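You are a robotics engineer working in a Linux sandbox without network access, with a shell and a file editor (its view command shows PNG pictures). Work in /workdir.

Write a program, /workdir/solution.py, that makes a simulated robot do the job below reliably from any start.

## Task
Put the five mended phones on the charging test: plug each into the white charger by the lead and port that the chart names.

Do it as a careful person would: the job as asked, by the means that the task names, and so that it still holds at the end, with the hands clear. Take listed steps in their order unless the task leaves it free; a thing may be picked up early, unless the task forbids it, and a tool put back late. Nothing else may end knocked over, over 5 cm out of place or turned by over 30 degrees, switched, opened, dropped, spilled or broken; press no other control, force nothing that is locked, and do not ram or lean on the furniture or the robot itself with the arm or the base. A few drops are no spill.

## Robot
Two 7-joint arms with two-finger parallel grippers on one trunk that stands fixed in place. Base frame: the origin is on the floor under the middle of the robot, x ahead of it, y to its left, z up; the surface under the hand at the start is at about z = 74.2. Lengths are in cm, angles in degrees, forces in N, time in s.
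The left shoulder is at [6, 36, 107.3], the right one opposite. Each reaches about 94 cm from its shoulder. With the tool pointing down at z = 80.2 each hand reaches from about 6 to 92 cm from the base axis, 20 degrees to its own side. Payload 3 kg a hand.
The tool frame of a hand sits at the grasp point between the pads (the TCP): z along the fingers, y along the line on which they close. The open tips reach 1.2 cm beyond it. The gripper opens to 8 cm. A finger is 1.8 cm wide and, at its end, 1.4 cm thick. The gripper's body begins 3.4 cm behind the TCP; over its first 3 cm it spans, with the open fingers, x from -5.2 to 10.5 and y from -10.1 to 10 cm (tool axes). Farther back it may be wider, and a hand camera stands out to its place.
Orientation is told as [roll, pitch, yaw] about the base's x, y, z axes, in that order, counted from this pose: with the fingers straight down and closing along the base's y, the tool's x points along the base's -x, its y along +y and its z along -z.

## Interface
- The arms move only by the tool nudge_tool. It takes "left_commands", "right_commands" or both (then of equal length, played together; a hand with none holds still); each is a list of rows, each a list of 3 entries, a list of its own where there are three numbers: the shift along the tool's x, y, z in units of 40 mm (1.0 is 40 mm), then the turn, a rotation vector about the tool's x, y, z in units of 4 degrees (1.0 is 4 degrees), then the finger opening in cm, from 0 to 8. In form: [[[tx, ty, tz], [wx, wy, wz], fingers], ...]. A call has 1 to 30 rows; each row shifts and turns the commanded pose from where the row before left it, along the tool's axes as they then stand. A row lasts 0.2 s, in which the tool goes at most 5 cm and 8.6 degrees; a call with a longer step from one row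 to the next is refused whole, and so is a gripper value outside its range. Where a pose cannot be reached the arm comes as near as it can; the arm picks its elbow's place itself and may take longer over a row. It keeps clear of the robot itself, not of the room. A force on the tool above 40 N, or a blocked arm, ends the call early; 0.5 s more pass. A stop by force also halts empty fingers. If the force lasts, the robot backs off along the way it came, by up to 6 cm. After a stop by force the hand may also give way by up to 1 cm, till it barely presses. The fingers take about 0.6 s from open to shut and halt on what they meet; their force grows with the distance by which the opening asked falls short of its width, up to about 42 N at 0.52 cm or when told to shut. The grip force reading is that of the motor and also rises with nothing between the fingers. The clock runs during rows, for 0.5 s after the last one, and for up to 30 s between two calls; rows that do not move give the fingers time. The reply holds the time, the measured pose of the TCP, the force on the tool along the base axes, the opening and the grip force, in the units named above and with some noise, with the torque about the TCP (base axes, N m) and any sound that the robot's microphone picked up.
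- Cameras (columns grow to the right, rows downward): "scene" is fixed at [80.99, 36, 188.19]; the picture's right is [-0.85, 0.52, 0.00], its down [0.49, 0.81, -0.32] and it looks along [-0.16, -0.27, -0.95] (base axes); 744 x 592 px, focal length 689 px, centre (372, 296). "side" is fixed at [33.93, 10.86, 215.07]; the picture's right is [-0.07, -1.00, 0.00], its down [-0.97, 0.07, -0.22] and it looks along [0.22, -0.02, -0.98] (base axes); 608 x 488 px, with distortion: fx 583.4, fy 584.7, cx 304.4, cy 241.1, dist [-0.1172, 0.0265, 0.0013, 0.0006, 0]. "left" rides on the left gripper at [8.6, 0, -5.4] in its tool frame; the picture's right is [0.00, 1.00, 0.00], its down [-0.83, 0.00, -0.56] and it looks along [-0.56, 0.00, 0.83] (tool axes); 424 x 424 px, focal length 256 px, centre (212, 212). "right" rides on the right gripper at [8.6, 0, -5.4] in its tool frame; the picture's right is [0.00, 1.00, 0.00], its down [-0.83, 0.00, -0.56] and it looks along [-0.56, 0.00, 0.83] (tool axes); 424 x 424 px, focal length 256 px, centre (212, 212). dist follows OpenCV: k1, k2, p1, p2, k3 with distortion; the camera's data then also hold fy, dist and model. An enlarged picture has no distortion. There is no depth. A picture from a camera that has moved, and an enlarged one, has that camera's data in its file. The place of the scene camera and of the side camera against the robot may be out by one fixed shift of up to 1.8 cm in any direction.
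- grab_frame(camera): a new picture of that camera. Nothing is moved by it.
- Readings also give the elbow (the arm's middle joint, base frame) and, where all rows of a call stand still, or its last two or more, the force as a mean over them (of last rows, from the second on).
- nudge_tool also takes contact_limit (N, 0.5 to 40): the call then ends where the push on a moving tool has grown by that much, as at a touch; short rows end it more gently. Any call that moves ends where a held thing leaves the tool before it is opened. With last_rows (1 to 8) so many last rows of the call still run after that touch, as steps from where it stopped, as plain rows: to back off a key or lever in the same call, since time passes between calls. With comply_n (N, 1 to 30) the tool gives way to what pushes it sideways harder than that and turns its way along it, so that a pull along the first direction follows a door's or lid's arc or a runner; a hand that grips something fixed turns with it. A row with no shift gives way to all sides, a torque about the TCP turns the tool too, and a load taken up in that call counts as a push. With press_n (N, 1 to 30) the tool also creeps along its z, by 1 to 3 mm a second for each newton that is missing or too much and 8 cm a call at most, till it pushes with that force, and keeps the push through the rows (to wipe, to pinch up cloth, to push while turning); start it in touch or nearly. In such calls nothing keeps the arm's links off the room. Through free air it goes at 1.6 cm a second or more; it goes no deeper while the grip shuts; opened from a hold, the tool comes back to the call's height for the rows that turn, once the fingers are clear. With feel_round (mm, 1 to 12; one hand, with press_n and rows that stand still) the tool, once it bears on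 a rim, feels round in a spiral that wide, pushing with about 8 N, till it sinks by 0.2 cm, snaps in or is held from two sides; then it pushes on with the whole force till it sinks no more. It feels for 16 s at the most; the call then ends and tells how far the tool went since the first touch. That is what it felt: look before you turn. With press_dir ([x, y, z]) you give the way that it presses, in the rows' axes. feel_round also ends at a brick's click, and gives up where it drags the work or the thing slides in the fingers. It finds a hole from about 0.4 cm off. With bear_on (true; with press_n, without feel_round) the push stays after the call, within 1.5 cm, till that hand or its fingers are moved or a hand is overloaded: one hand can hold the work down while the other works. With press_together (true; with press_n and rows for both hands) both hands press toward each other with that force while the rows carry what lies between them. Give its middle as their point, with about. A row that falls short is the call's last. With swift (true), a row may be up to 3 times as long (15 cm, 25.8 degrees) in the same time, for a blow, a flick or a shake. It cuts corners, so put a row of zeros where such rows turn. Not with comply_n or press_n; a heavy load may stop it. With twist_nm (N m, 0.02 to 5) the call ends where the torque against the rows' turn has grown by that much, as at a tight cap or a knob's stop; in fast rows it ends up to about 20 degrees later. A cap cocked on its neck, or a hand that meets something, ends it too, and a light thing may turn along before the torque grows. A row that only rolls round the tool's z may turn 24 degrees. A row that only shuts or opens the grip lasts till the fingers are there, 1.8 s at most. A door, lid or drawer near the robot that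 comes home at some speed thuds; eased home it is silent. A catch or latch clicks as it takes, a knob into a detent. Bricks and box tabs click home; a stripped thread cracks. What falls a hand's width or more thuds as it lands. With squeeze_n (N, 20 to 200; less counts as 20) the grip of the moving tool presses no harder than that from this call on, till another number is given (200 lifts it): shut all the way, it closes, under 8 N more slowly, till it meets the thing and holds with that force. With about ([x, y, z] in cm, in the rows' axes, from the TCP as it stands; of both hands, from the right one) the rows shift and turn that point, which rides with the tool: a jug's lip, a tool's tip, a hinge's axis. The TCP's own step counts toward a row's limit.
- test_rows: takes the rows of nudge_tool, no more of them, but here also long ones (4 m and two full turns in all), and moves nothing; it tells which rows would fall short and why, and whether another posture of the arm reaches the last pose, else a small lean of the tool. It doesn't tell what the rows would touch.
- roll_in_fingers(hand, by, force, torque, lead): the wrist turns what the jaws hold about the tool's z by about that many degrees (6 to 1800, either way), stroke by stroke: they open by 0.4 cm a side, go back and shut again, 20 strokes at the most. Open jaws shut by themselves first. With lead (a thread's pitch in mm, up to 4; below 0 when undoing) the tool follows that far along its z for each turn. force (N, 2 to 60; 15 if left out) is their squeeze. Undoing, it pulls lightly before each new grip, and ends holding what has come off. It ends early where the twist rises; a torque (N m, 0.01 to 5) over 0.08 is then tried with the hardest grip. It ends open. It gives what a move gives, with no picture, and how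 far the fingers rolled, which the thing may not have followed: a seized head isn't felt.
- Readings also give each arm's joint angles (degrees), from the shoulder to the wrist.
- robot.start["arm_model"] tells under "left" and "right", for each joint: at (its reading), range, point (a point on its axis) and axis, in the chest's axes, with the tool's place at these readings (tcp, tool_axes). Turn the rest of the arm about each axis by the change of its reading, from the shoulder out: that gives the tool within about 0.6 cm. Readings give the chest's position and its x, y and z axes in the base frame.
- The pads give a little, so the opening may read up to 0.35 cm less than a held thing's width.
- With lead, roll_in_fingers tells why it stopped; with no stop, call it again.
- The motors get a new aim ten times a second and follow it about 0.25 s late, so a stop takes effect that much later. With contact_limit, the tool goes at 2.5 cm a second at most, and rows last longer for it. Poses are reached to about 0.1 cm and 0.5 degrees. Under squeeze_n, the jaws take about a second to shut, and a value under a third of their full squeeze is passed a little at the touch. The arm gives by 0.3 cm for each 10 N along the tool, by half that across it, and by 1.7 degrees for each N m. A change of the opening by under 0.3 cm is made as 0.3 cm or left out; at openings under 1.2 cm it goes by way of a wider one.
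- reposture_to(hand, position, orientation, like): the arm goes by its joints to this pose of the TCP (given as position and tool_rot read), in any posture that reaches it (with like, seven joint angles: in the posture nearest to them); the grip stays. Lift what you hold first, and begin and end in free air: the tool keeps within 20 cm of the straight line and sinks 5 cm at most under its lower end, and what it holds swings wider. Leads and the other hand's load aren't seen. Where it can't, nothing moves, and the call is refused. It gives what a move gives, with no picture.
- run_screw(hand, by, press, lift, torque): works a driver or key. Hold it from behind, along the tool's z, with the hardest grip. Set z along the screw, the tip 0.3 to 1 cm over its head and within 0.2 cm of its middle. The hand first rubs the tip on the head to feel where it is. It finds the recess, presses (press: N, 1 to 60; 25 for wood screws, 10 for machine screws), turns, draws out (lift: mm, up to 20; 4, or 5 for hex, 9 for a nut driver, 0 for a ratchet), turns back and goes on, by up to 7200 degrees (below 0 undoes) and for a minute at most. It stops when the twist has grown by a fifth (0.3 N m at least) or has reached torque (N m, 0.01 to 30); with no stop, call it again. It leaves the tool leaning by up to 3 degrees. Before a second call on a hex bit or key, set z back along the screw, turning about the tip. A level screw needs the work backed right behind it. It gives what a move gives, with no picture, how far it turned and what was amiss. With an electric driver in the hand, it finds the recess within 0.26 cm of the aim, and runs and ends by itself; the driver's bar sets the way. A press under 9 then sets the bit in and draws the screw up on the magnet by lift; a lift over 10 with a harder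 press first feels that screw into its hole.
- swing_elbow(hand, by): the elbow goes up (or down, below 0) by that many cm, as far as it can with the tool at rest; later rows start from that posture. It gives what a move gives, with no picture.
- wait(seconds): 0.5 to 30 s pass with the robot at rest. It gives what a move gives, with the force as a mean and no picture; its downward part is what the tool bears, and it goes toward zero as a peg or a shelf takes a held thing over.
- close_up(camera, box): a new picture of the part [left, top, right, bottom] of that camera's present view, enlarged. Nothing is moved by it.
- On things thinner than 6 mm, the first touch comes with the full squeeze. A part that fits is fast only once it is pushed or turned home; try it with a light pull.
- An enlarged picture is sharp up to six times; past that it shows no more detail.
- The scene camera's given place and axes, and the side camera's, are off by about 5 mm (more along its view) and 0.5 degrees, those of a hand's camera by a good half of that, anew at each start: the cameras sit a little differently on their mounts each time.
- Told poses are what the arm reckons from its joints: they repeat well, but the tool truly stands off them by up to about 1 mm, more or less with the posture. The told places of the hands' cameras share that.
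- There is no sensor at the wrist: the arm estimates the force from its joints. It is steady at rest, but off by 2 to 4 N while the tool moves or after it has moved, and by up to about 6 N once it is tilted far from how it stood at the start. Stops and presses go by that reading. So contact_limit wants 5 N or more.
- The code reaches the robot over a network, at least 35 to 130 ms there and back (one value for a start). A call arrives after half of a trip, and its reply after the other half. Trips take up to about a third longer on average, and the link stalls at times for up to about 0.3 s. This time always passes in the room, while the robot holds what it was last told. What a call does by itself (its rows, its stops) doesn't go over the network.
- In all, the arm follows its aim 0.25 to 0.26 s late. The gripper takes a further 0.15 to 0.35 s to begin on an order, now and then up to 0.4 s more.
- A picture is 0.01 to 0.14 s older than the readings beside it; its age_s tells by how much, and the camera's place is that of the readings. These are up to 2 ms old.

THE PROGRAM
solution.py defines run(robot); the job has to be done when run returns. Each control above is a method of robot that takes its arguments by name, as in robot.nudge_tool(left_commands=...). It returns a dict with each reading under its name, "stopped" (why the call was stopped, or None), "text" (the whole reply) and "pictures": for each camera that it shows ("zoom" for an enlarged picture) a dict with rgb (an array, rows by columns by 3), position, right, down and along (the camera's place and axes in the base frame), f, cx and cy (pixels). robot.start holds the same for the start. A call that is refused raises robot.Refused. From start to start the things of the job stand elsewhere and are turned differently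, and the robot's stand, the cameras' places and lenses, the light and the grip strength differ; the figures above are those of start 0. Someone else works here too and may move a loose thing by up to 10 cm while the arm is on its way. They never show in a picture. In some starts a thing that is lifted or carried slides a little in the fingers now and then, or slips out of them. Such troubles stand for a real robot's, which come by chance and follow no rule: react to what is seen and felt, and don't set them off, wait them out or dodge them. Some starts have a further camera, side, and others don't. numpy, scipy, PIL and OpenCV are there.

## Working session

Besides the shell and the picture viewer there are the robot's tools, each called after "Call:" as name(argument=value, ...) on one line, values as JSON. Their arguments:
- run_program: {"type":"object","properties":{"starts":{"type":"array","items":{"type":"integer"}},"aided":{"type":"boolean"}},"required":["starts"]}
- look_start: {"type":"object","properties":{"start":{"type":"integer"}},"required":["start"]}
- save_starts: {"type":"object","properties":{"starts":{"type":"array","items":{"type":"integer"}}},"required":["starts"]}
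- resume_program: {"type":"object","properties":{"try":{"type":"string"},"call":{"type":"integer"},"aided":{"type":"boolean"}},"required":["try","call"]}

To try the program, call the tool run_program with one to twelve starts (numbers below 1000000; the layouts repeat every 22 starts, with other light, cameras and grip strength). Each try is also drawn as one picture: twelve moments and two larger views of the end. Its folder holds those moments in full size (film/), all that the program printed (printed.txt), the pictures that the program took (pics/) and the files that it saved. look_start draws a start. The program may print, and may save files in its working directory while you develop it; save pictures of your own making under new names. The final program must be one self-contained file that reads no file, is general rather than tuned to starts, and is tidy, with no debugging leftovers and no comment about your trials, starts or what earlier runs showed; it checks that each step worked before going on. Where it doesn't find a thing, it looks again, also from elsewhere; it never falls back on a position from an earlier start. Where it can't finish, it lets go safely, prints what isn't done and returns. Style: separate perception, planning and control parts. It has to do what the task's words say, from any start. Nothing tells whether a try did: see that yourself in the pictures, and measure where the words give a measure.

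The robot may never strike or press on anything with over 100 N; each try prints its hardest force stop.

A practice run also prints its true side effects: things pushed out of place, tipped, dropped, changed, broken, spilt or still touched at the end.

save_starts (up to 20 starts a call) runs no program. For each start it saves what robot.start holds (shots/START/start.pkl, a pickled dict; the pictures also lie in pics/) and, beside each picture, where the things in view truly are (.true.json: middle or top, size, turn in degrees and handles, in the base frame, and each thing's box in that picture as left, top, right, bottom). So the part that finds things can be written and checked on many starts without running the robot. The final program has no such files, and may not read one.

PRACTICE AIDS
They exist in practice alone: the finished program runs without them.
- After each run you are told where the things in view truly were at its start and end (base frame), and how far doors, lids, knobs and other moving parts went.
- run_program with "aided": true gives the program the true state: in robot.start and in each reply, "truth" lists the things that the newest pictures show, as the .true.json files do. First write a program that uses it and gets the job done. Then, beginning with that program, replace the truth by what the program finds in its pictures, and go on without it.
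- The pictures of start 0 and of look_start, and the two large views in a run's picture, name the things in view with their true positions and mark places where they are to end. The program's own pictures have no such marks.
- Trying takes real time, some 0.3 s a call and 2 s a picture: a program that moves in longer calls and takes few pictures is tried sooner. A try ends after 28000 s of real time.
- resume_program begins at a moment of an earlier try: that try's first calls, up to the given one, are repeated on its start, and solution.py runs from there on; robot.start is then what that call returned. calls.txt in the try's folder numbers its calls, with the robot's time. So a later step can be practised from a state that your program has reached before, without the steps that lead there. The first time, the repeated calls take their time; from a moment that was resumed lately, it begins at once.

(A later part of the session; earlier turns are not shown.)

```bash
cd /workdir && sed -n '1,320p' src/g_control.py
```

```text
# =========================================================================== control

class Arms:
    """Moves the hands; one works while the other rests.

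    Each move ends a little off its aim, by chance. scatter is the part of the last miss that is
    put down to this, and that the next move therefore does not make up for.
    """

    def __init__(self, robot):
        self.robot, self.state = robot, robot.start
        self.reach = Reach(robot.start)
        self.fingers = {hand: 8.0 for hand in HANDS}
        self.hand = HANDS[0]
        self.heard = set()
        self.scatter = np.zeros(3)

    def reading(self, name):
        return self.state[f"{self.hand}_{name}"]

    def pose(self):
        pitch, roll, yaw = Rotation.from_euler("xyz", self.reading("tool_rot"), True).as_euler("yxz", True)
        return Pose(np.array(self.reading("position"), float), pitch, yaw, roll)

    def still(self, count):
        return [[[0, 0, 0], [0, 0, 0], self.fingers[self.hand]]] * count

    def rows(self, targets, stride):
        """Rows that lead from the present pose through the targets, a stride at a time."""
        start = self.pose().shifted(-self.scatter)
        path = [start, *self.reach.path(self.hand, [start, *targets], stride)]
        rows = []
        for before, after in zip(path, path[1:]):
            shift = (after.position - before.position) @ before.axes
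            turn = Rotation.from_matrix(before.axes.T @ after.axes).as_rotvec(degrees=True)
            rows.append([(shift / 4).tolist(), (turn / 4).tolist(), self.fingers[self.hand]])
        return rows

    def play(self, rows, **options):
        """Play rows on the working hand; gives why they were stopped, or None."""
        self.scatter = np.zeros(3)
        for first in range(0, len(rows), 30):
            try:
                self.state = self.robot.nudge_tool(**{f"{self.hand}_commands": rows[first:first + 30]}, **options)
            except self.robot.Refused as refusal:
                return f"refused: {refusal}"
            self.heard.update(*(re.findall(r"\w+", line) for line in re.findall("heard:.*", self.state["text"])))
            if self.state["stopped"]:
                return self.state["stopped"]
        return None

    def reposture(self, target, onward):
        """Go to a pose by the joints, in the best posture for what follows; gives whether that could be done."""
        posture = self.reach.best_posture(self.hand, self.reading("joint angles"), [target, *onward])
        turn = Rotation.from_euler("yxz", [target.pitch, target.roll, target.yaw], True).as_euler("xyz", True)
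        try:
            self.state = self.robot.reposture_to(hand=self.hand, position=target.position.tolist(),
                                                 orientation=turn.tolist(), like=posture.tolist())
        except self.robot.Refused:
            return False
        self.scatter = np.zeros(3)
        return True

    def foresee(self, targets):
        """The postures that the arm would pass on its way through the targets."""
        return self.reach.trail(self.hand, self.reading("joint angles"), [self.pose(), *targets])

    def meets_wall(self, targets):
        trail = self.foresee(targets)
        return self.reach.wall_room(self.hand, trail)[0] < min(self.reach.wall_room(self.hand, trail[:1])[0] - 0.3, 0)

    def go(self, *targets, stride=4.0, **options):
        """Go through the targets in straight lines, and check that the hand got there."""
        if self.meets_wall(targets) and self.pose().position[2] > CLEAR_Z - 5:
            self.reposture(self.pose(), targets)
        if self.meets_wall(targets):
            raise Trouble("the elbow would meet the wall")
        stopped = self.play(self.rows(targets, stride) + self.still(1), **options)
        if stopped:
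            raise Trouble(f"a move was stopped: {stopped}")
        miss = self.pose().position - targets[-1].position
        if np.linalg.norm(miss) > 0.7 or abs(wrap(self.pose().yaw - targets[-1].yaw)) > 4:
            raise Trouble("the hand fell short of a pose")
        self.scatter = np.clip(0.65 * miss, -0.06, 0.06)

    def ease_to(self, target, stride, force):
        """Go toward a pose, but not against more than that force; gives whether nothing stopped it."""
        return not self.play(self.rows([target], stride) + self.still(1), contact_limit=force)

    def travel(self, target, onward=()):
        """Go to a pose above everything on the table, in a posture that suits the poses to follow."""
        way = [pose.at(max(pose.position[2], TRAVEL_Z)) for pose in (self.pose(), target)]
        if self.is_resting() or self.reach.strain(self.hand, self.foresee([*way, target, *onward]))[0] > 0:
            self.swing_to(target.at(max(target.position[2], CLEAR_Z)), [target, *onward])
            way = []
        self.go(*way, target)

    def swing_to(self, target, onward=()):
        """Go to a high pose by the joints if the arm can."""
        if self.pose().position[2] < CLEAR_Z - 0.5:
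            self.go(self.pose().at(CLEAR_Z))
        if not self.reposture(target, onward):
            self.go(target)

    def is_resting(self):
        return np.linalg.norm(self.pose().position - REST[self.hand].position) < 1

    def rest(self):
        if not self.is_resting():
            self.swing_to(REST[self.hand])

    def use(self, hand):
        if hand != self.hand:
            self.rest()
            self.hand = hand

    def grip(self, opening):
        """Open or shut the fingers at rest; gives the opening that they come to."""
        self.fingers[self.hand] = opening
        self.play(self.still(4))
        return self.reading("opening")

    def sink(self, target):
        """Go gently down to a pose; gives how far above it the hand was held up."""
        for _ in range(3):
            before = self.pose().position[2]
            if self.ease_to(target, 0.09, 7) or not target.position[2] + 0.1 < self.pose().position[2] < before - 0.08:
                break
        return self.pose().position[2] - target.position[2]

    def push(self, target, force):
        """Go slowly toward a pose till that force is met, and ease off; gives how far short it stays."""
        stride = max(np.linalg.norm(target.position - self.pose().position) / 28, 0.06)
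        if self.ease_to(target, stride, force):
            strain = (self.pose().position - target.position) @ self.pose().axes
            self.play([[(strain / 4).tolist(), [0, 0, 0], self.fingers[self.hand]], *self.still(1)])
        return (target.position - self.pose().position)[:2] @ heading_vector(target.yaw)


class Eyes:
    """Takes pictures with the working hand's camera, corrected for its mount and its colour cast."""

    def __init__(self, arms):
        self.arms, self.robot = arms, arms.robot
        self.lenses = {hand: View.of(arms.robot.start["pictures"][hand]) for hand in HANDS}
        self.places = {hand: CAMERA_PLACE for hand in HANDS}
        self.whites = {hand: np.ones(3) for hand in HANDS}

    def take(self, box=None):
        hand = self.arms.hand
        if box is None:
            view = View.of(self.robot.grab_frame(camera=hand)["pictures"][hand])
        else:
            view = View.of(self.robot.close_up(camera=hand, box=[int(edge) for edge in box])["pictures"]["zoom"])
        position = self.arms.pose().position + self.places[hand] @ CAMERA_AXES.T @ view.axes
        return replace(view, rgb=(view.rgb / self.whites[hand]).astype(np.float32), position=position)

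    def calibrate(self, opening):
        hand, size = self.arms.hand, len(self.lenses[self.arms.hand].rgb)
        self.whites[hand] = self.whites[hand] * white_of(self.take().rgb)
        self.places[hand] = find_camera_place(self.take(np.array([1, 2, 3, 4]) * size / 4), opening)

    def detailed(self, parts):
        """The whole view, put together from parts by parts enlarged pictures."""
        whole = self.take()
        side = -(-len(whole.rgb) // parts)
        starts = np.round(np.linspace(0, len(whole.rgb) - side, parts))
        return View.joined(whole, [self.take([x, y, x + side, y + side]) for y, x in grid(starts, starts)])

    def close(self, point, radius):
        """An enlarged picture of what lies within a radius of a point."""
        pose, lens = self.arms.pose(), self.lenses[self.arms.hand]
        local = (point - pose.position) @ pose.axes
        middle = in_tool_frame(lens, self.places[self.arms.hand]).pixels(local)
        half = int(np.clip(radius * lens.focal / np.linalg.norm(local - CAMERA_PLACE), 36, 200))
        x, y = np.clip(middle, half, len(lens.rgb) - half).astype(int)
        return self.take([x - half, y - half, x + half, y + half])

    def held(self, kind):
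        """An enlarged picture of the plug between the fingers, in the tool's frame."""
        pose = self.arms.pose()
        view = self.close(pose.position + pose.axes @ usual_middle(kind), 1.9)
        return in_tool_frame(view, self.places[self.arms.hand])


def first_that_works(attempt, options):
    """The result of the first option that gives no trouble."""
    trouble = Trouble("there is no way to try")
    for option in options:
        try:
            return attempt(option)
        except Trouble as error:
            trouble = error
    raise trouble


class Job:
    """The whole job, step by step."""

    ROUNDS = 60
    IDLE_ROUNDS = 2
    SNAG = 8.0
    LOOSE = 0.3
    AIMS = (((0, 0), (0, 0.14), (-0.13, -0.07), (0.13, -0.07)),
            ((0, 0), (0, -0.14), (-0.13, 0.07), (0.13, 0.07)),
            ((0, 0), (-0.2, 0), (0.2, 0), (0, 0.24)))

    def __init__(self, robot):
        self.arms = Arms(robot)
        self.eyes = Eyes(self.arms)
        self.reach = self.arms.reach
        self.planner = Planner(self.reach)
        self.station, self.leads = None, []
        self.trail = []
        self.port_missed = self.charger_checked = False
        self.idle_rounds = 0

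    # Looking round

    def look_from(self, pose, parts, fingers):
        self.arms.use(self.reach.best_hand(pose, self.arms.hand))
        self.arms.swing_to(pose)
        self.arms.grip(fingers)
        return self.eyes.detailed(parts)

    def over_station(self, out, aside, height, pitch):
        return Pose(lift(self.station.place(out, aside), MAT_Z + height), pitch, self.station.heading)

    def calibrate(self, hand):
        """Find where that hand's camera sits, trying other backgrounds if need be."""
        def attempt(option):
            opening, pitch = option
            self.arms.travel(replace(READY[hand], pitch=pitch))
            self.eyes.calibrate(self.arms.grip(opening))

        self.arms.use(hand)
        first_that_works(attempt, [(3.6, 10.0), (2.4, 25.0), (3.0, -10.0)])

    def find_phones(self):
        """Search the bench for the row of phones."""
        places = [(52, 6, 112), (45, 0, 112), (58, 12, 110), (50, -10, 114), (50, 22, 114), (38, 6, 116)]
        poses = [Pose(np.array(place, float), -5.0, 0.0) for place in places]
        return first_that_works(lambda pose: find_station(self.look_from(pose, 2, 8.0)), poses)

    def read_orders(self):
        """Read the numbers on the charger and the chart; gives the leads that the chart names."""
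        def attempt(places):
            near, far = (self.over_station(*place) for place in places)
            glyphs, sockets = find_charger_numbers(self.look_from(near, 2, 8.0), self.station)
            return match_chart(read_chart(self.look_from(far, 2, 8.0)), self.station, glyphs, sockets)

        charger = [(12, 0, 22, 0), (15, 4, 26, 0), (10, -4, 20, -5)]
        chart = [(15, 0, 30, -35), (13, 6, 30, -38), (13, -6, 30, -38), (20, 0, 34, -32)]
        return first_that_works(attempt, zip(charger * 4, chart * 3))

    def next_step(self, kind):
        """Look the table over, from elsewhere too while a plug is missing, and choose a step."""
        options = []
        for out, aside in ((19.5, 0), (21, 17), (21, -17), (33, 0)):
            view = self.look_from(self.over_station(out, aside, 37, 22), 3, 0.0)
            scene = Scene(view, self.station, self.leads)
            step = self.planner.choose(scene, self.station, self.leads, kind, self.arms.hand)
            missing = sum(kind not in lead.plugged and (lead, kind) not in scene.plugs for lead in self.leads)
            if step and not missing:
                return step
            options.append(step and step.dearer(30 * missing))
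        return cheapest(options)

    # Taking and laying down

    def aim(self, step):
        """Look closely at what is to be grasped, and give the pose that grasps it."""
        hovers = [replace(step.grasp.moved(2, up=10), pitch=0.0), step.grasp.moved(up=10)]
        hover = next((pose for pose in hovers if self.reach.margin(step.hand, pose) > 1), hovers[-1])
        self.arms.travel(hover, step.course(self.station))
        tinted = Tinted(self.eyes.close(lift(step.xy, MAT_Z + 0.4), 4.5), step.lead.colour)
        if step.by_cord:
            xy, heading, score = fit_cord(tinted, step.xy, step.heading)
        else:
            plug = fit_loose_plug(tinted, step.kind, step.xy, step.heading)
            xy, heading, score = plug.xy, plug.heading, plug.score
        if score < 0.4:
            raise Trouble("the lead is not where it was seen")
        return step.grip.pose(xy, heading)

    def take(self, step):
        """Come down gently over what is to be grasped, and shut the fingers on it."""
        arms = self.arms
        arms.use(step.hand)
        arms.fingers[step.hand] = CORD_OPENING if step.by_cord else step.kind.width + 0.8
        grasp = grounded(self.station, self.aim(step), arms.fingers[step.hand])
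        arms.go(grasp.at(TRAVEL_Z - 1), grasp.moved(up=3))
        arms.go(grasp.moved(up=0.9), stride=0.7, contact_limit=10)
        if arms.sink(grasp.moved(up=0.03 if step.by_cord else 0.07)) > 0.17:
            raise Trouble("something lies under the fingers")
        arms.grip(0.0)

    def is_on_edge(self, step):
        return not step.by_cord and -0.25 < self.arms.reading("opening") - step.kind.height < 0.15

    def check_hold(self, step):
        """A plug that is only to be laid elsewhere may be held by its flat sides too."""
        least, most = (step.kind.height if step.goal else step.kind.width) - 0.3, step.kind.width + 0.1
        if step.by_cord:
            least, most = 0.05, CORD_THICKNESS - 0.02
        if not least < self.arms.reading("opening") < most:
            raise Trouble(f"the fingers do not hold the lead properly: {self.arms.reading('opening')} cm")

    def carry(self, step, pose):
        """Take what is held to a pose, minding for snags."""
        self.arms.go(pose, stride=0.9, contact_limit=self.SNAG)
        self.check_hold(step)

    def haul(self, step):
        """Lift what was taken and bring it along the step's route, remembering the way back."""
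        self.check_hold(step)
        self.trail = [self.arms.pose()]
        for pose in step.route(self.trail[0], self.station):
            self.carry(step, pose)
            self.trail.append(pose)
```

```bash
cd /workdir && sed -n '320,615p' src/g_control.py; cat dev/wrap.py
```

```text
            self.trail.append(pose)

    def lay_down(self, pose):
        """Put down what is held. A cord is let go from higher up, or it might spring up onto a pad."""
        self.arms.ease_to(pose.moved(up=0.6), 0.5, self.SNAG)
        self.arms.ease_to(pose.moved(up=0.12), 0.12, self.SNAG)
        if self.arms.reading("opening") < CORD_THICKNESS:
            self.arms.ease_to(pose.moved(up=3.5), 1.0, self.SNAG)
        self.release(0.9, widest_opening(self.station, self.leads, pose))

    def release(self, rise, wide=4.4):
        """Open a little, rise clear, and open wide so that no cord stays on top of a pad."""
        arms, self.trail = self.arms, []
        arms.grip(max(arms.reading("opening") + 0.75, CORD_OPENING))
        up, right = rise * heading_vector(arms.pose().roll)
        arms.ease_to(arms.pose().moved(0, -right, up), 1.0, 15)
        arms.grip(wide)

    # Plugging in

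    def find_port(self, step):
        """See the port from beside it and from the stage before it, and the plug on the way there."""
        kind, heading = step.kind, self.station.heading
        near = step.lead.port(kind, self.station)
        inward = -1 if self.station.local(near)[1] > 0 else 1

        def stage(port):
            return seated_grasp(kind, port, heading).moved(-STAGE)

        def attempt(side):
            self.carry(step, stage(near).moved(*side))
            beside, port = self.eyes.close(near, 3.0), near
            self.carry(step, stage(near).moved(-2, up=3))
            from_above = self.eyes.held(kind)
            for _ in range(2):
                self.carry(step, stage(port))
                before, (port, score) = port, fit_port([self.eyes.close(port, 2.2), beside], kind, near, heading)
                if abs(self.station.local(port)[1] - self.station.local(before)[1]) < 0.2:
                    break
            self.port_missed = score < 0.6
            if self.port_missed:
                raise Trouble("the port does not show")
            return port, [from_above, self.eyes.held(kind)]

        return first_that_works(attempt, [(2, 6.5 * inward, 4), (2, 3.5 * inward, 7), (0, -6 * inward, 4)])

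    def find_hold(self, kind, views, least_fit):
        """How the plug sits in the fingers; None if that can't be made out."""
        middle, (pitch, roll), score = fit_held_plug(views, kind, usual_middle(kind), tool_axes(GRASP_PITCH, 0.0))
        return Hold(kind, middle, GRASP_PITCH + pitch, roll) if score > least_fit else None

    def views_over_mat(self, step):
        """Pictures of the held plug with the hand tipped down, so that other things are behind it."""
        stage, views = self.arms.pose(), []
        for back, pitch in ((2, 12.0), (4, 16.0)):
            self.carry(step, replace(stage.moved(-back, up=3), pitch=pitch))
            views.append(self.eyes.held(step.kind))
        self.carry(step, stage)
        return views

    def sight(self, kind, port):
        """The place of a port as it shows from just before it, over the held plug; None if it is hidden."""
        seen, score = fit_port([self.eyes.close(port, 2.0)], kind, port, self.station.heading)
        return seen if score > 0.6 and np.linalg.norm(seen - port) < 0.45 else None

    def seat(self, kind, seated, aims):
        """Push the plug straight at the port, and at places just round it; gives whether it got in."""
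        arms, overrun = self.arms, 1.2
        arms.heard.discard("snap")
        for left, up in aims:
            aim = seated.moved(0, left, up)
            arms.go(aim.moved(-kind.metal - 0.5), stride=0.5)
            depth = kind.metal + overrun - arms.push(aim.moved(overrun), kind.push)
            if "snap" not in arms.heard and 0.15 < depth < 0.33:
                depth += 1.5 - arms.push(arms.pose().moved(1.5), kind.push + 3)
            if "snap" in arms.heard or depth >= 0.33:
                return True
            arms.go(arms.pose().moved(-max(depth, 0) - 0.5), stride=0.3)
        return False

    def straighten(self, kind):
        """Turn the hand about the tip of a plug that is in the mouth of its port, till the plug lies level."""
        hold = self.find_hold(kind, [self.eyes.held(kind)], 0.75)
        if hold and not hold.is_askew:
            start, heading = self.arms.pose(), self.station.heading
            self.arms.ease_to(hold.pointing(hold.tip(start), heading), 0.1, 12)

    def drive_home(self, force):
        """Push a plug that is in its port on, till it goes no farther."""
        for _ in range(4):
            if self.arms.push(self.arms.pose().moved(1.5), force) > 1.4:
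                return

    def sticks(self, lead, port):
        """Whether a small plug that has not snapped is in its port: its phone then follows it, and is pushed back."""
        self.arms.go(self.arms.pose().moved(-STANDOFF), stride=0.3)
        colour = self.station.phones[lead.phone].colour
        follows = covers_port(self.eyes.close(port, 2.0), colour, port, self.station.heading)
        if follows:
            self.drive_home(SMALL.push)
        return follows

    def insert(self, step, aims):
        """One go at the port; gives the port's place if the plug is in it."""
        arms, kind = self.arms, step.kind
        port, views = self.find_port(step)
        hold = self.find_hold(kind, views, 0.6) or self.find_hold(kind, self.views_over_mat(step), 0.5)
        if hold is None or hold.is_askew:
            raise Trouble("the plug does not sit well in the fingers")
        seated = hold.pointing(port, self.station.heading).moved(kind.metal, up=0.03)
        near = seated.moved(-STANDOFF)
        arms.go(arms.pose().moved(up=1.0), near.moved(up=1.0), near, stride=1.0)
        seen = self.sight(kind, port)
        if seen is not None:
            port, seated = seen, seated.shifted(seen - port)
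        if self.seat(kind, seated, aims):
            if "snap" not in arms.heard:
                self.check_hold(step)
                self.straighten(kind)
            self.drive_home(kind.push)
            if kind is SMALL and self.station.local(port)[0] > 0.4:
                port = lift(self.station.place(-0.2, self.station.local(port)[1]), port[2])
                self.station.phones[step.lead.phone].front = port[:2]
            if "snap" in arms.heard or kind is SMALL and self.sticks(step.lead, port):
                return port
        self.check_hold(step)
        arms.go(near, near.moved(-2.0, up=2), stride=0.5)
        return None

    def plug_in(self, step):
        """Put the held plug into its port and let go; one that did not snap in is looked at."""
        for aims in self.AIMS:
            port = self.insert(step, aims)
            if port is not None:
                step.lead.plugged[step.kind] = port
                self.release(3.0)
                if "snap" not in self.arms.heard:
                    self.check_plug(step.lead, step.kind, -np.inf)
                return
        raise Trouble("the plug does not go in")

    def push_home(self, lead, plug):
        """Grasp a plug that stands out of its port and push it the rest of the way."""
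        arms, kind = self.arms, plug.kind
        grasp = plug_grasp(kind, lift(plug.xy, lead.plugged[kind][2]), self.station.heading)
        arms.use(self.reach.best_hand(grasp, arms.hand))
        arms.fingers[arms.hand] = kind.width + 0.65
        arms.travel(grasp.moved(up=3))
        arms.go(grasp, stride=0.4, contact_limit=8)
        if abs(arms.grip(0.0) - kind.width) < 0.3:
            self.straighten(kind)
            self.drive_home(kind.push + 3)
        else:
            del lead.plugged[kind]
        self.release(3.0)

    def inspect(self, lead, kind):
        """The plug at a port and how far it stands out, seen from the side; or None."""
        port, heading = lead.plugged[kind], self.station.heading
        middle = port - lift(heading_vector(heading), 0) * kind.length / 2
        hand = self.reach.best_hand(seated_grasp(kind, port, heading), self.arms.hand)
        side = -1 if hand == "left" else 1
        self.arms.use(hand)
        self.arms.fingers[hand] = 4.0
        for turn, pitch, ahead in ((90, -5, 2), (60, -15, 2), (30, -15, 1), (0, -15, 0), (0, -15, -3)):
            pose = Pose(middle, pitch, heading + side * turn).moved(ahead, up=11)
            if self.reach.margin(hand, pose) > 1:
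                self.arms.travel(pose)
                seen = find_gap(self.eyes.close(middle, 5.0), self.station, lead, kind)
                if seen:
                    return seen
        return None

    def check_plug(self, lead, kind, allowed):
        """Look at a plug in its port, and push it home if it stands out too far; gives whether all was well."""
        seen = self.inspect(lead, kind)
        if seen is None:
            del lead.plugged[kind]
        elif seen[1] > allowed:
            self.push_home(lead, seen[0])
        return seen is not None and seen[1] <= allowed

    def check_plugs(self, kind):
        """Check every plug of that kind that is in a port; gives whether all were home."""
        leads = [lead for lead in self.leads if kind in lead.plugged]
        leads.sort(key=lambda lead: -self.station.local(lead.plugged[kind])[1])
        return all([self.check_plug(lead, kind, self.LOOSE) for lead in leads])

    # The order of the work

    def carry_out(self, step):
        """Do one step, and tell the planner how it went."""
        try:
            self.take(step)
            if self.is_on_edge(step):
                step = self.planner.unkinking(step) or step
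            self.haul(step)
            if step.goal:
                self.lay_down(step.goal)
            else:
                self.plug_in(step)
        except Trouble:
            slipped = bool(self.trail) and self.arms.reading("opening") < 0.05
            self.planner.note(step, badly_placed=not slipped)
            raise
        self.planner.note(step, badly_placed=False)

    def let_go(self):
        """Take whatever is still held back the way it came, put it down, and lift the hand."""
        arms = self.arms
        if self.trail and arms.reading("opening") > 0.05:
            place = self.trail[0]
            for pose in reversed(self.trail[1:]):
                if not any(arms.ease_to(pose, 0.9, self.SNAG) for _ in range(2)):
                    place = arms.pose().at(place.position[2])
                    break
            arms.ease_to(place.moved(up=1.0), 0.7, self.SNAG)
            self.lay_down(place)
        elif self.trail or arms.pose().position[2] < TRAVEL_Z - 1:
            self.release(0.9)
        if arms.pose().position[2] < TRAVEL_Z:
            arms.play(arms.rows([arms.pose().at(TRAVEL_Z)], 1.0))

    def loose_ends(self):
        return [(lead, kind) for kind in KINDS for lead in self.leads if kind not in lead.plugged]

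    def prepare(self):
        for hand in HANDS:
            self.calibrate(hand)
        self.station = self.find_phones()
        self.reach.wall = self.station.place(0.0, LEFT_WALL)[1]
        self.leads = self.read_orders()

    def review(self):
        """Look again at the plugs if one was heard to come out, and at the phones if a port was missed."""
        while "pop" in self.arms.heard:
            self.arms.heard.remove("pop")
            for kind in KINDS:
                self.check_plugs(kind)
        if self.port_missed:
            self.port_missed = False
            self.station.phones = self.find_phones().phones

    def advance(self, kind):
        """Do the next step for the plugs of one kind; the charger is checked before loops hang in front of it."""
        step = self.next_step(kind)
        self.idle_rounds = 0 if step else self.idle_rounds + 1
        if step is None:
            raise Trouble(f"no {kind.name} plug can be got at")
        if kind is SMALL and not step.goal and not self.charger_checked:
            self.charger_checked = True
            if not self.check_plugs(LARGE):
                return
        self.carry_out(step)

    def work(self):
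        """Plug all the leads in; returns only when all ten plugs were seen to be home."""
        self.prepare()
        for _ in range(self.ROUNDS):
            try:
                self.review()
                loose = self.loose_ends()
                if loose:
                    self.advance(loose[0][1])
                elif self.check_plugs(SMALL) and self.check_plugs(LARGE):
                    return
            except Trouble as trouble:
                if self.idle_rounds == self.IDLE_ROUNDS:
                    raise
                print(f"Trying again: {trouble}")
                self.let_go()
        raise Trouble("too many steps were needed")

    def unfinished(self):
        """What is left to do, in words."""
        if not self.leads:
            return ["no phone is plugged in"]
        return [f"the {kind.name} plug of the lead for phone {lead.phone + 1} from the left is not in its port"
                for lead, kind in self.loose_ends()] or ["the plugs were not all seen to be home"]


def run(robot):
    """Do the job; where it cannot be finished, let go and tell what is left."""
    job = Job(robot)
    try:
        job.work()
        print("All five phones are plugged in as the chart says.")
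    except (Trouble, robot.Refused) as trouble:
        print(f"Stopped: {trouble}")
        job.let_go()
        for task in job.unfinished():
            print(f"Not done: {task}.")
    try:
        job.arms.rest()
    except Trouble as trouble:
        print(f"The hand did not get to its rest: {trouble}")


# ---- dev wrapper
import pickle as _pk, time as _tm, traceback as _tb
_LOG=open('log.txt','w'); _N=[0]; _T={}; _JOB=[None]; _CALL=[0]; _ELB=[99]
_NAMES={'green':131,'red':1,'yellow':49,'blue':-137}
def _nm(c):
    c=chroma(c)
    return 'white' if abs(c)<.2 else min(_NAMES,key=lambda n:abs(wrap(np.degrees(np.angle(c))-_NAMES[n])))
def _log(*a):
    j=_JOB[0]; _LOG.write(f"[{_CALL[0]} {j.arms.state['t'] if j else 0:.0f}s] "+' '.join(str(np.round(x,2).tolist()) if isinstance(x,(np.ndarray,np.floating,float)) else str(x) for x in a)+'\n'); _LOG.flush()
def _pack(v):
    k=max(float(v.rgb.max()),1e-3)
    return dict(png=cv2.imencode('.png',np.round(np.clip(v.rgb/k,0,1)*255).astype(np.uint8),[cv2.IMWRITE_PNG_COMPRESSION,1])[1],k=k,position=v.position,axes=v.axes,focal=v.focal,centre=v.centre)
def _dump(tag,views,**k):
    _N[0]+=1; j=_JOB[0]
    st=j.station and dict(origin=j.station.origin,heading=j.station.heading,phones=[(p.front,p.colour) for p in j.station.phones])
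    _pk.dump(dict(k,views=[_pack(v) for v in views],truth=dict(_T),station=st,hand=j.arms.hand,state={a:b for a,b in j.arms.state.items() if a not in('pictures','truth')},call=_CALL[0],
        leads=[(l.colour,l.phone,l.socket,{q.name:p for q,p in l.plugged.items()}) for l in j.leads]),open(f'd{_N[0]:03d}_{tag}.pkl','wb'))
    return f'd{_N[0]:03d}'
def _true(name,kind,near=0):
    for n,t in _T.items():
        if name in n and 'plug' in n and ('large' in n)==(kind is LARGE) and t['_call']>=_CALL[0]-1:
            h=t['yaw']+90
            if near is not None and abs(wrap(h-near))>100: h+=180
            return np.array(t['centre'])-lift(kind.metal/2*heading_vector(h),0),h,t['tilt']
class _Robot:
    def __init__(s,r): s.r=r; s.start=r.start; s.Refused=r.Refused
    def __getattr__(s,n):
        f=getattr(s.r,n)
        def g(**k):
            r=f(**k); _CALL[0]+=1
            for t in r.get('truth') or []: _T[t['name']]=dict(t,_call=_CALL[0])
            if _JOB[0] and 'left_elbow' in r: _ELB[0]=min(_ELB[0],_JOB[0].reach.wall-r['left_elbow'][1]) if _JOB[0].station else 99
            if n=='nudge_tool':
                h=_JOB[0].arms.hand
                ex=[l[:230] for l in r['text'].split('\n') if not l.startswith(('left_','right_','t:','chest')) and 'joints allow' not in l and l.strip() and not l.startswith(('stops so far','hardest press'))]
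                ex=[l.replace('the commanded pose is now the measured one','').replace("the commanded pose now lies on the row's line, as far along as the tool got",'').replace('the force on the tool changed by as much as was asked','contact').replace('it sank and bears again, or is held from two sides','sank').replace('tool went since the first touch','went') for l in ex]
                if k.get('contact_limit')==7 and len(ex)==1 and 'contact' in ex[0]: ex=[]
                o={a:b for a,b in k.items() if 'commands' not in a and a!='press_dir'}
                if k.get('contact_limit',0)>15: ex=[l for l in ex if 'contact' not in l and l!='heard: snap']
                if ex: _log('   .',h[0],o,r[h+'_position'],r[h+'_tool_rot'],'F',r[h+'_force'],r[h+'_opening'],ex)
            return r
        return g
_T0=Tinted.__init__
def _ti(s,view,colour): _T0(s,view,colour); s.name=_nm(colour); s.colour=colour
Tinted.__init__=_ti
_S0=Scene.__init__
def _sc(s,view,station,leads):
    t=_tm.process_time(); _S0(s,view,station,leads)
    o=[]
    for l in leads:
        for k in KINDS:
            if k in l.plugged: continue
            p=s.plugs.get((l,k)); tr=[t for n,t in _T.items() if _nm(l.colour) in n and 'plug' in n and ('large' in n)==(k is LARGE) and t['_call']>=_CALL[0]-10]
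            e=''
            if p and tr:
                d=np.linalg.norm(p.ahead(k.metal/2)-tr[0]['centre'][:2]); a=abs(wrap(2*(p.heading-tr[0]['yaw']-90)))/2
                if d>.7 or a>10: e=f' !ERR {d:.1f} {a:.0f}'
            if not p and tr: e=f" !true {station.local(tr[0]['centre']).round(1)} z{tr[0]['centre'][2]} t{tr[0]['tilt']}"
            o.append(f"{_nm(l.colour)[0]}{k.name[0].upper()}"+(f"({station.local(p.xy)[0]:.0f},{station.local(p.xy)[1]:.0f},{p.heading:.0f}|{p.score:.2f})" if p else '(-)')+e)
    _log('SCENE',_dump('scene',[view]),' '.join(o),f'cpu{_tm.process_time()-t:.1f}')
Scene.__init__=_sc
_C0=Job.carry_out; _STEP=[None]
def _co(s,step):
    _STEP[0]=step
    _log('STEP',_nm(step.lead.colour),step.kind.name,step.hand,'cost',float(step.cost),'cord',step.by_cord,'at',s.station.local(step.xy),'pitch/turn/head',step.grip.pitch,step.grip.turn,round(wrap(step.heading)),'goal',step.goal and (s.station.local(step.goal.position).round(1).tolist(),round(wrap(step.goal.yaw-step.grip.turn))),'way'+' LOW'*step.low,[(s.station.local(p.position).round().tolist(),round(wrap(p.yaw-step.grip.turn))) for p in step.way[2:]],*([round(step.way[0].position[2])] if step.way and step.way[0].position[2]<114 else []))
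    try: _C0(s,step)
    except Trouble as e: _log('TROUBLE',e); raise
Job.carry_out=_co
_A0=Job.aim
def _aim(s,step):
    c0=s.eyes.close; V=[]
    s.eyes.close=lambda *a:(V.append(c0(*a)),V[-1])[1]
    try: g=_A0(s,step)
    finally:
        del s.eyes.close
        if V: d=_dump('aim',V,colour=step.lead.colour,kind=step.kind.name,xy=step.xy,heading=step.heading,by_cord=step.by_cord)
    t=_true(_nm(step.lead.colour),step.kind,step.heading)
    if t and not step.by_cord:
        t=(t[0],t[1],t[2]); q=step.grip.pose(t[0][:2],t[1]); _log('  aim',d,'err',((g.position-q.position)@tool_axes(0,t[1]+180))[:2],round(wrap(g.yaw-t[1])),'z',t[0][2],'tilt',t[2])
    else: _log('  aim',d)
    return g
Job.aim=_aim
_D0=Arms.sink
def _td(s,pose):
    r=_D0(s,pose)
    if abs(r)>.06: _log('  sink',float(r))
    return r
Arms.sink=_td
_TO=Planner.unkinking
def _to(s,step):
    r=_TO(s,step); _log('STEP UNKINK',r and (s.station.local(r.goal.position).round(1).tolist(),round(wrap(r.goal.yaw-r.grip.turn)),round(float(r.cost-step.cost),1))); return r
Planner.unkinking=_to
_RP=Arms.reposture
def _rp(s,target,onward):
    p=s.pose(); want=s.reach.best_posture(s.hand,s.reading('joint angles'),[target,*onward]); r=_RP(s,target,onward); q=np.array(s.reading('joint angles')); t=s.foresee(list(onward))
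    ex=[l[:150] for l in s.state['text'].split('\n') if 'leant' in l or 'heard' in l]; st=float(s.reach.strain(s.hand,t)[0])
    if not r or np.linalg.norm(p.position-target.position)<.1 or np.abs(q-want).max()>8 or st>3 or ex or s.state['stopped']: _log('  swing',r,s.hand,target.position.round(),round(target.yaw),q.round(),'off',round(np.abs(q-want).max()),'strain',st,'room',float(s.reach.wall_room(s.hand,t)[0]),ex,s.state['stopped'] or '')
    return r
Arms.reposture=_rp
_G0=Arms.grip
def _gr(s,o):
    r=_G0(s,o)
    if o==0 and s.pose().position[2]<90: _log('  grip',r,s.reading('grip_force'))
    return r
Arms.grip=_gr
_P0=fit_port
def fit_port(views,kind,near,heading):
    r=_P0(views,kind,near,heading); _log('  port',_dump('port',views,kind=kind.name,near=near,heading=heading),r[0],'moved' if len(views)>1 else 'sight',r[0]-near,'score',round(float(r[1]),2)); return r
_H0=fit_held_plug
def fit_held_plug(views,kind,usual,level):
    r=_H0(views,kind,usual,level); st=_STEP[0]; t=_true(_nm(st.lead.colour),kind); p=_JOB[0].arms.pose()
    _log('  held',_dump('held',views,colour=st.lead.colour,kind=kind.name),((r[0]-usual)@level.T)[::2],'up',r[1][0],'roll',r[1][1],'score',float(r[2]),*(('true',(t[0]-p.position-p.axes@usual)[::2],'up',t[2]-90) if t else ())); return r
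_F0=find_gap
def find_gap(view,station,lead,kind):
    r=_F0(view,station,lead,kind); t=_true(_nm(lead.colour),kind)
    _log('  gap',_dump('gap',[view],colour=lead.colour,kind=kind.name),_nm(lead.colour),kind.name,r and (round(float(r[1]),2),round(r[0].score,2)),*(('true',t[0]+[kind.length/2,0,0],'port',lead.plugged[kind]) if t else ())); return r
_J0=Job.__init__
def _ji(s,robot): _J0(s,robot); _JOB[0]=s
Job.__init__=_ji
_R0=Job.read_orders
def _ro(s):
    s.leads=_R0(s); _log('ORDERS',s.station.origin,s.station.heading,s.station.local([p.front for p in s.station.phones])[:,0],[(_nm(l.colour),int(l.phone),s.station.local(l.socket).round(1).tolist()) for l in s.leads],'cam',[((s.eyes.places[h]-CAMERA_PLACE)@CAMERA_AXES.T).round(2).tolist() for h in HANDS]); return s.leads
Job.read_orders=_ro
_S1=Job.seat
_PU=Arms.push; _PS=[]
def _pu(s,target,force):
    r=_PU(s,target,force); _PS.append(f"{r:.2f}"+'s'*('snap' in s.heard)+'~'*(not s.state['stopped'])); return r
Arms.push=_pu
_DH=Job.drive_home
def _dh(s,force):
    _PS.clear(); _DH(s,force); _log('  home',' '.join(_PS),s.arms.pose().position)
Job.drive_home=_dh
def _se(s,kind,seated,aims):
    _PS.clear(); r=_S1(s,kind,seated,aims); _log('  seat',r,'off',s.arms.pose().position-seated.position,'pushes',' '.join(_PS)); return r
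Job.seat=_se
_SK=Job.sticks
def _sk(s,lead,port):
    r=_SK(s,lead,port); _log('STEP STICKS',r); return r
Job.sticks=_sk
_L0=Job.let_go
_TR=[0]
def _lg(s):
    _L0(s); _TR[0]+=1
    if _TR[0]==9: _log('DEV ABORT'); raise Trouble('dev abort')
Job.let_go=_lg
_PH=Job.push_home
def _ph(s,lead,plug): _log('PUSH_HOME',_nm(lead.colour),plug.kind.name); _STEP[0]=Step(0,lead,*[None]*5); _PH(s,lead,plug)
Job.push_home=_ph
Job.ROUNDS=34
_run0=run
def run(robot):
    t=_tm.time()
    try: _run0(_Robot(robot))
    except Exception:
        _log('CRASH',_tb.format_exc()); print(_tb.format_exc()[-700:])
    _log('END real',round(_tm.time()-t),'cpu',round(_tm.process_time()),'elbow',round(_ELB[0],1))
```

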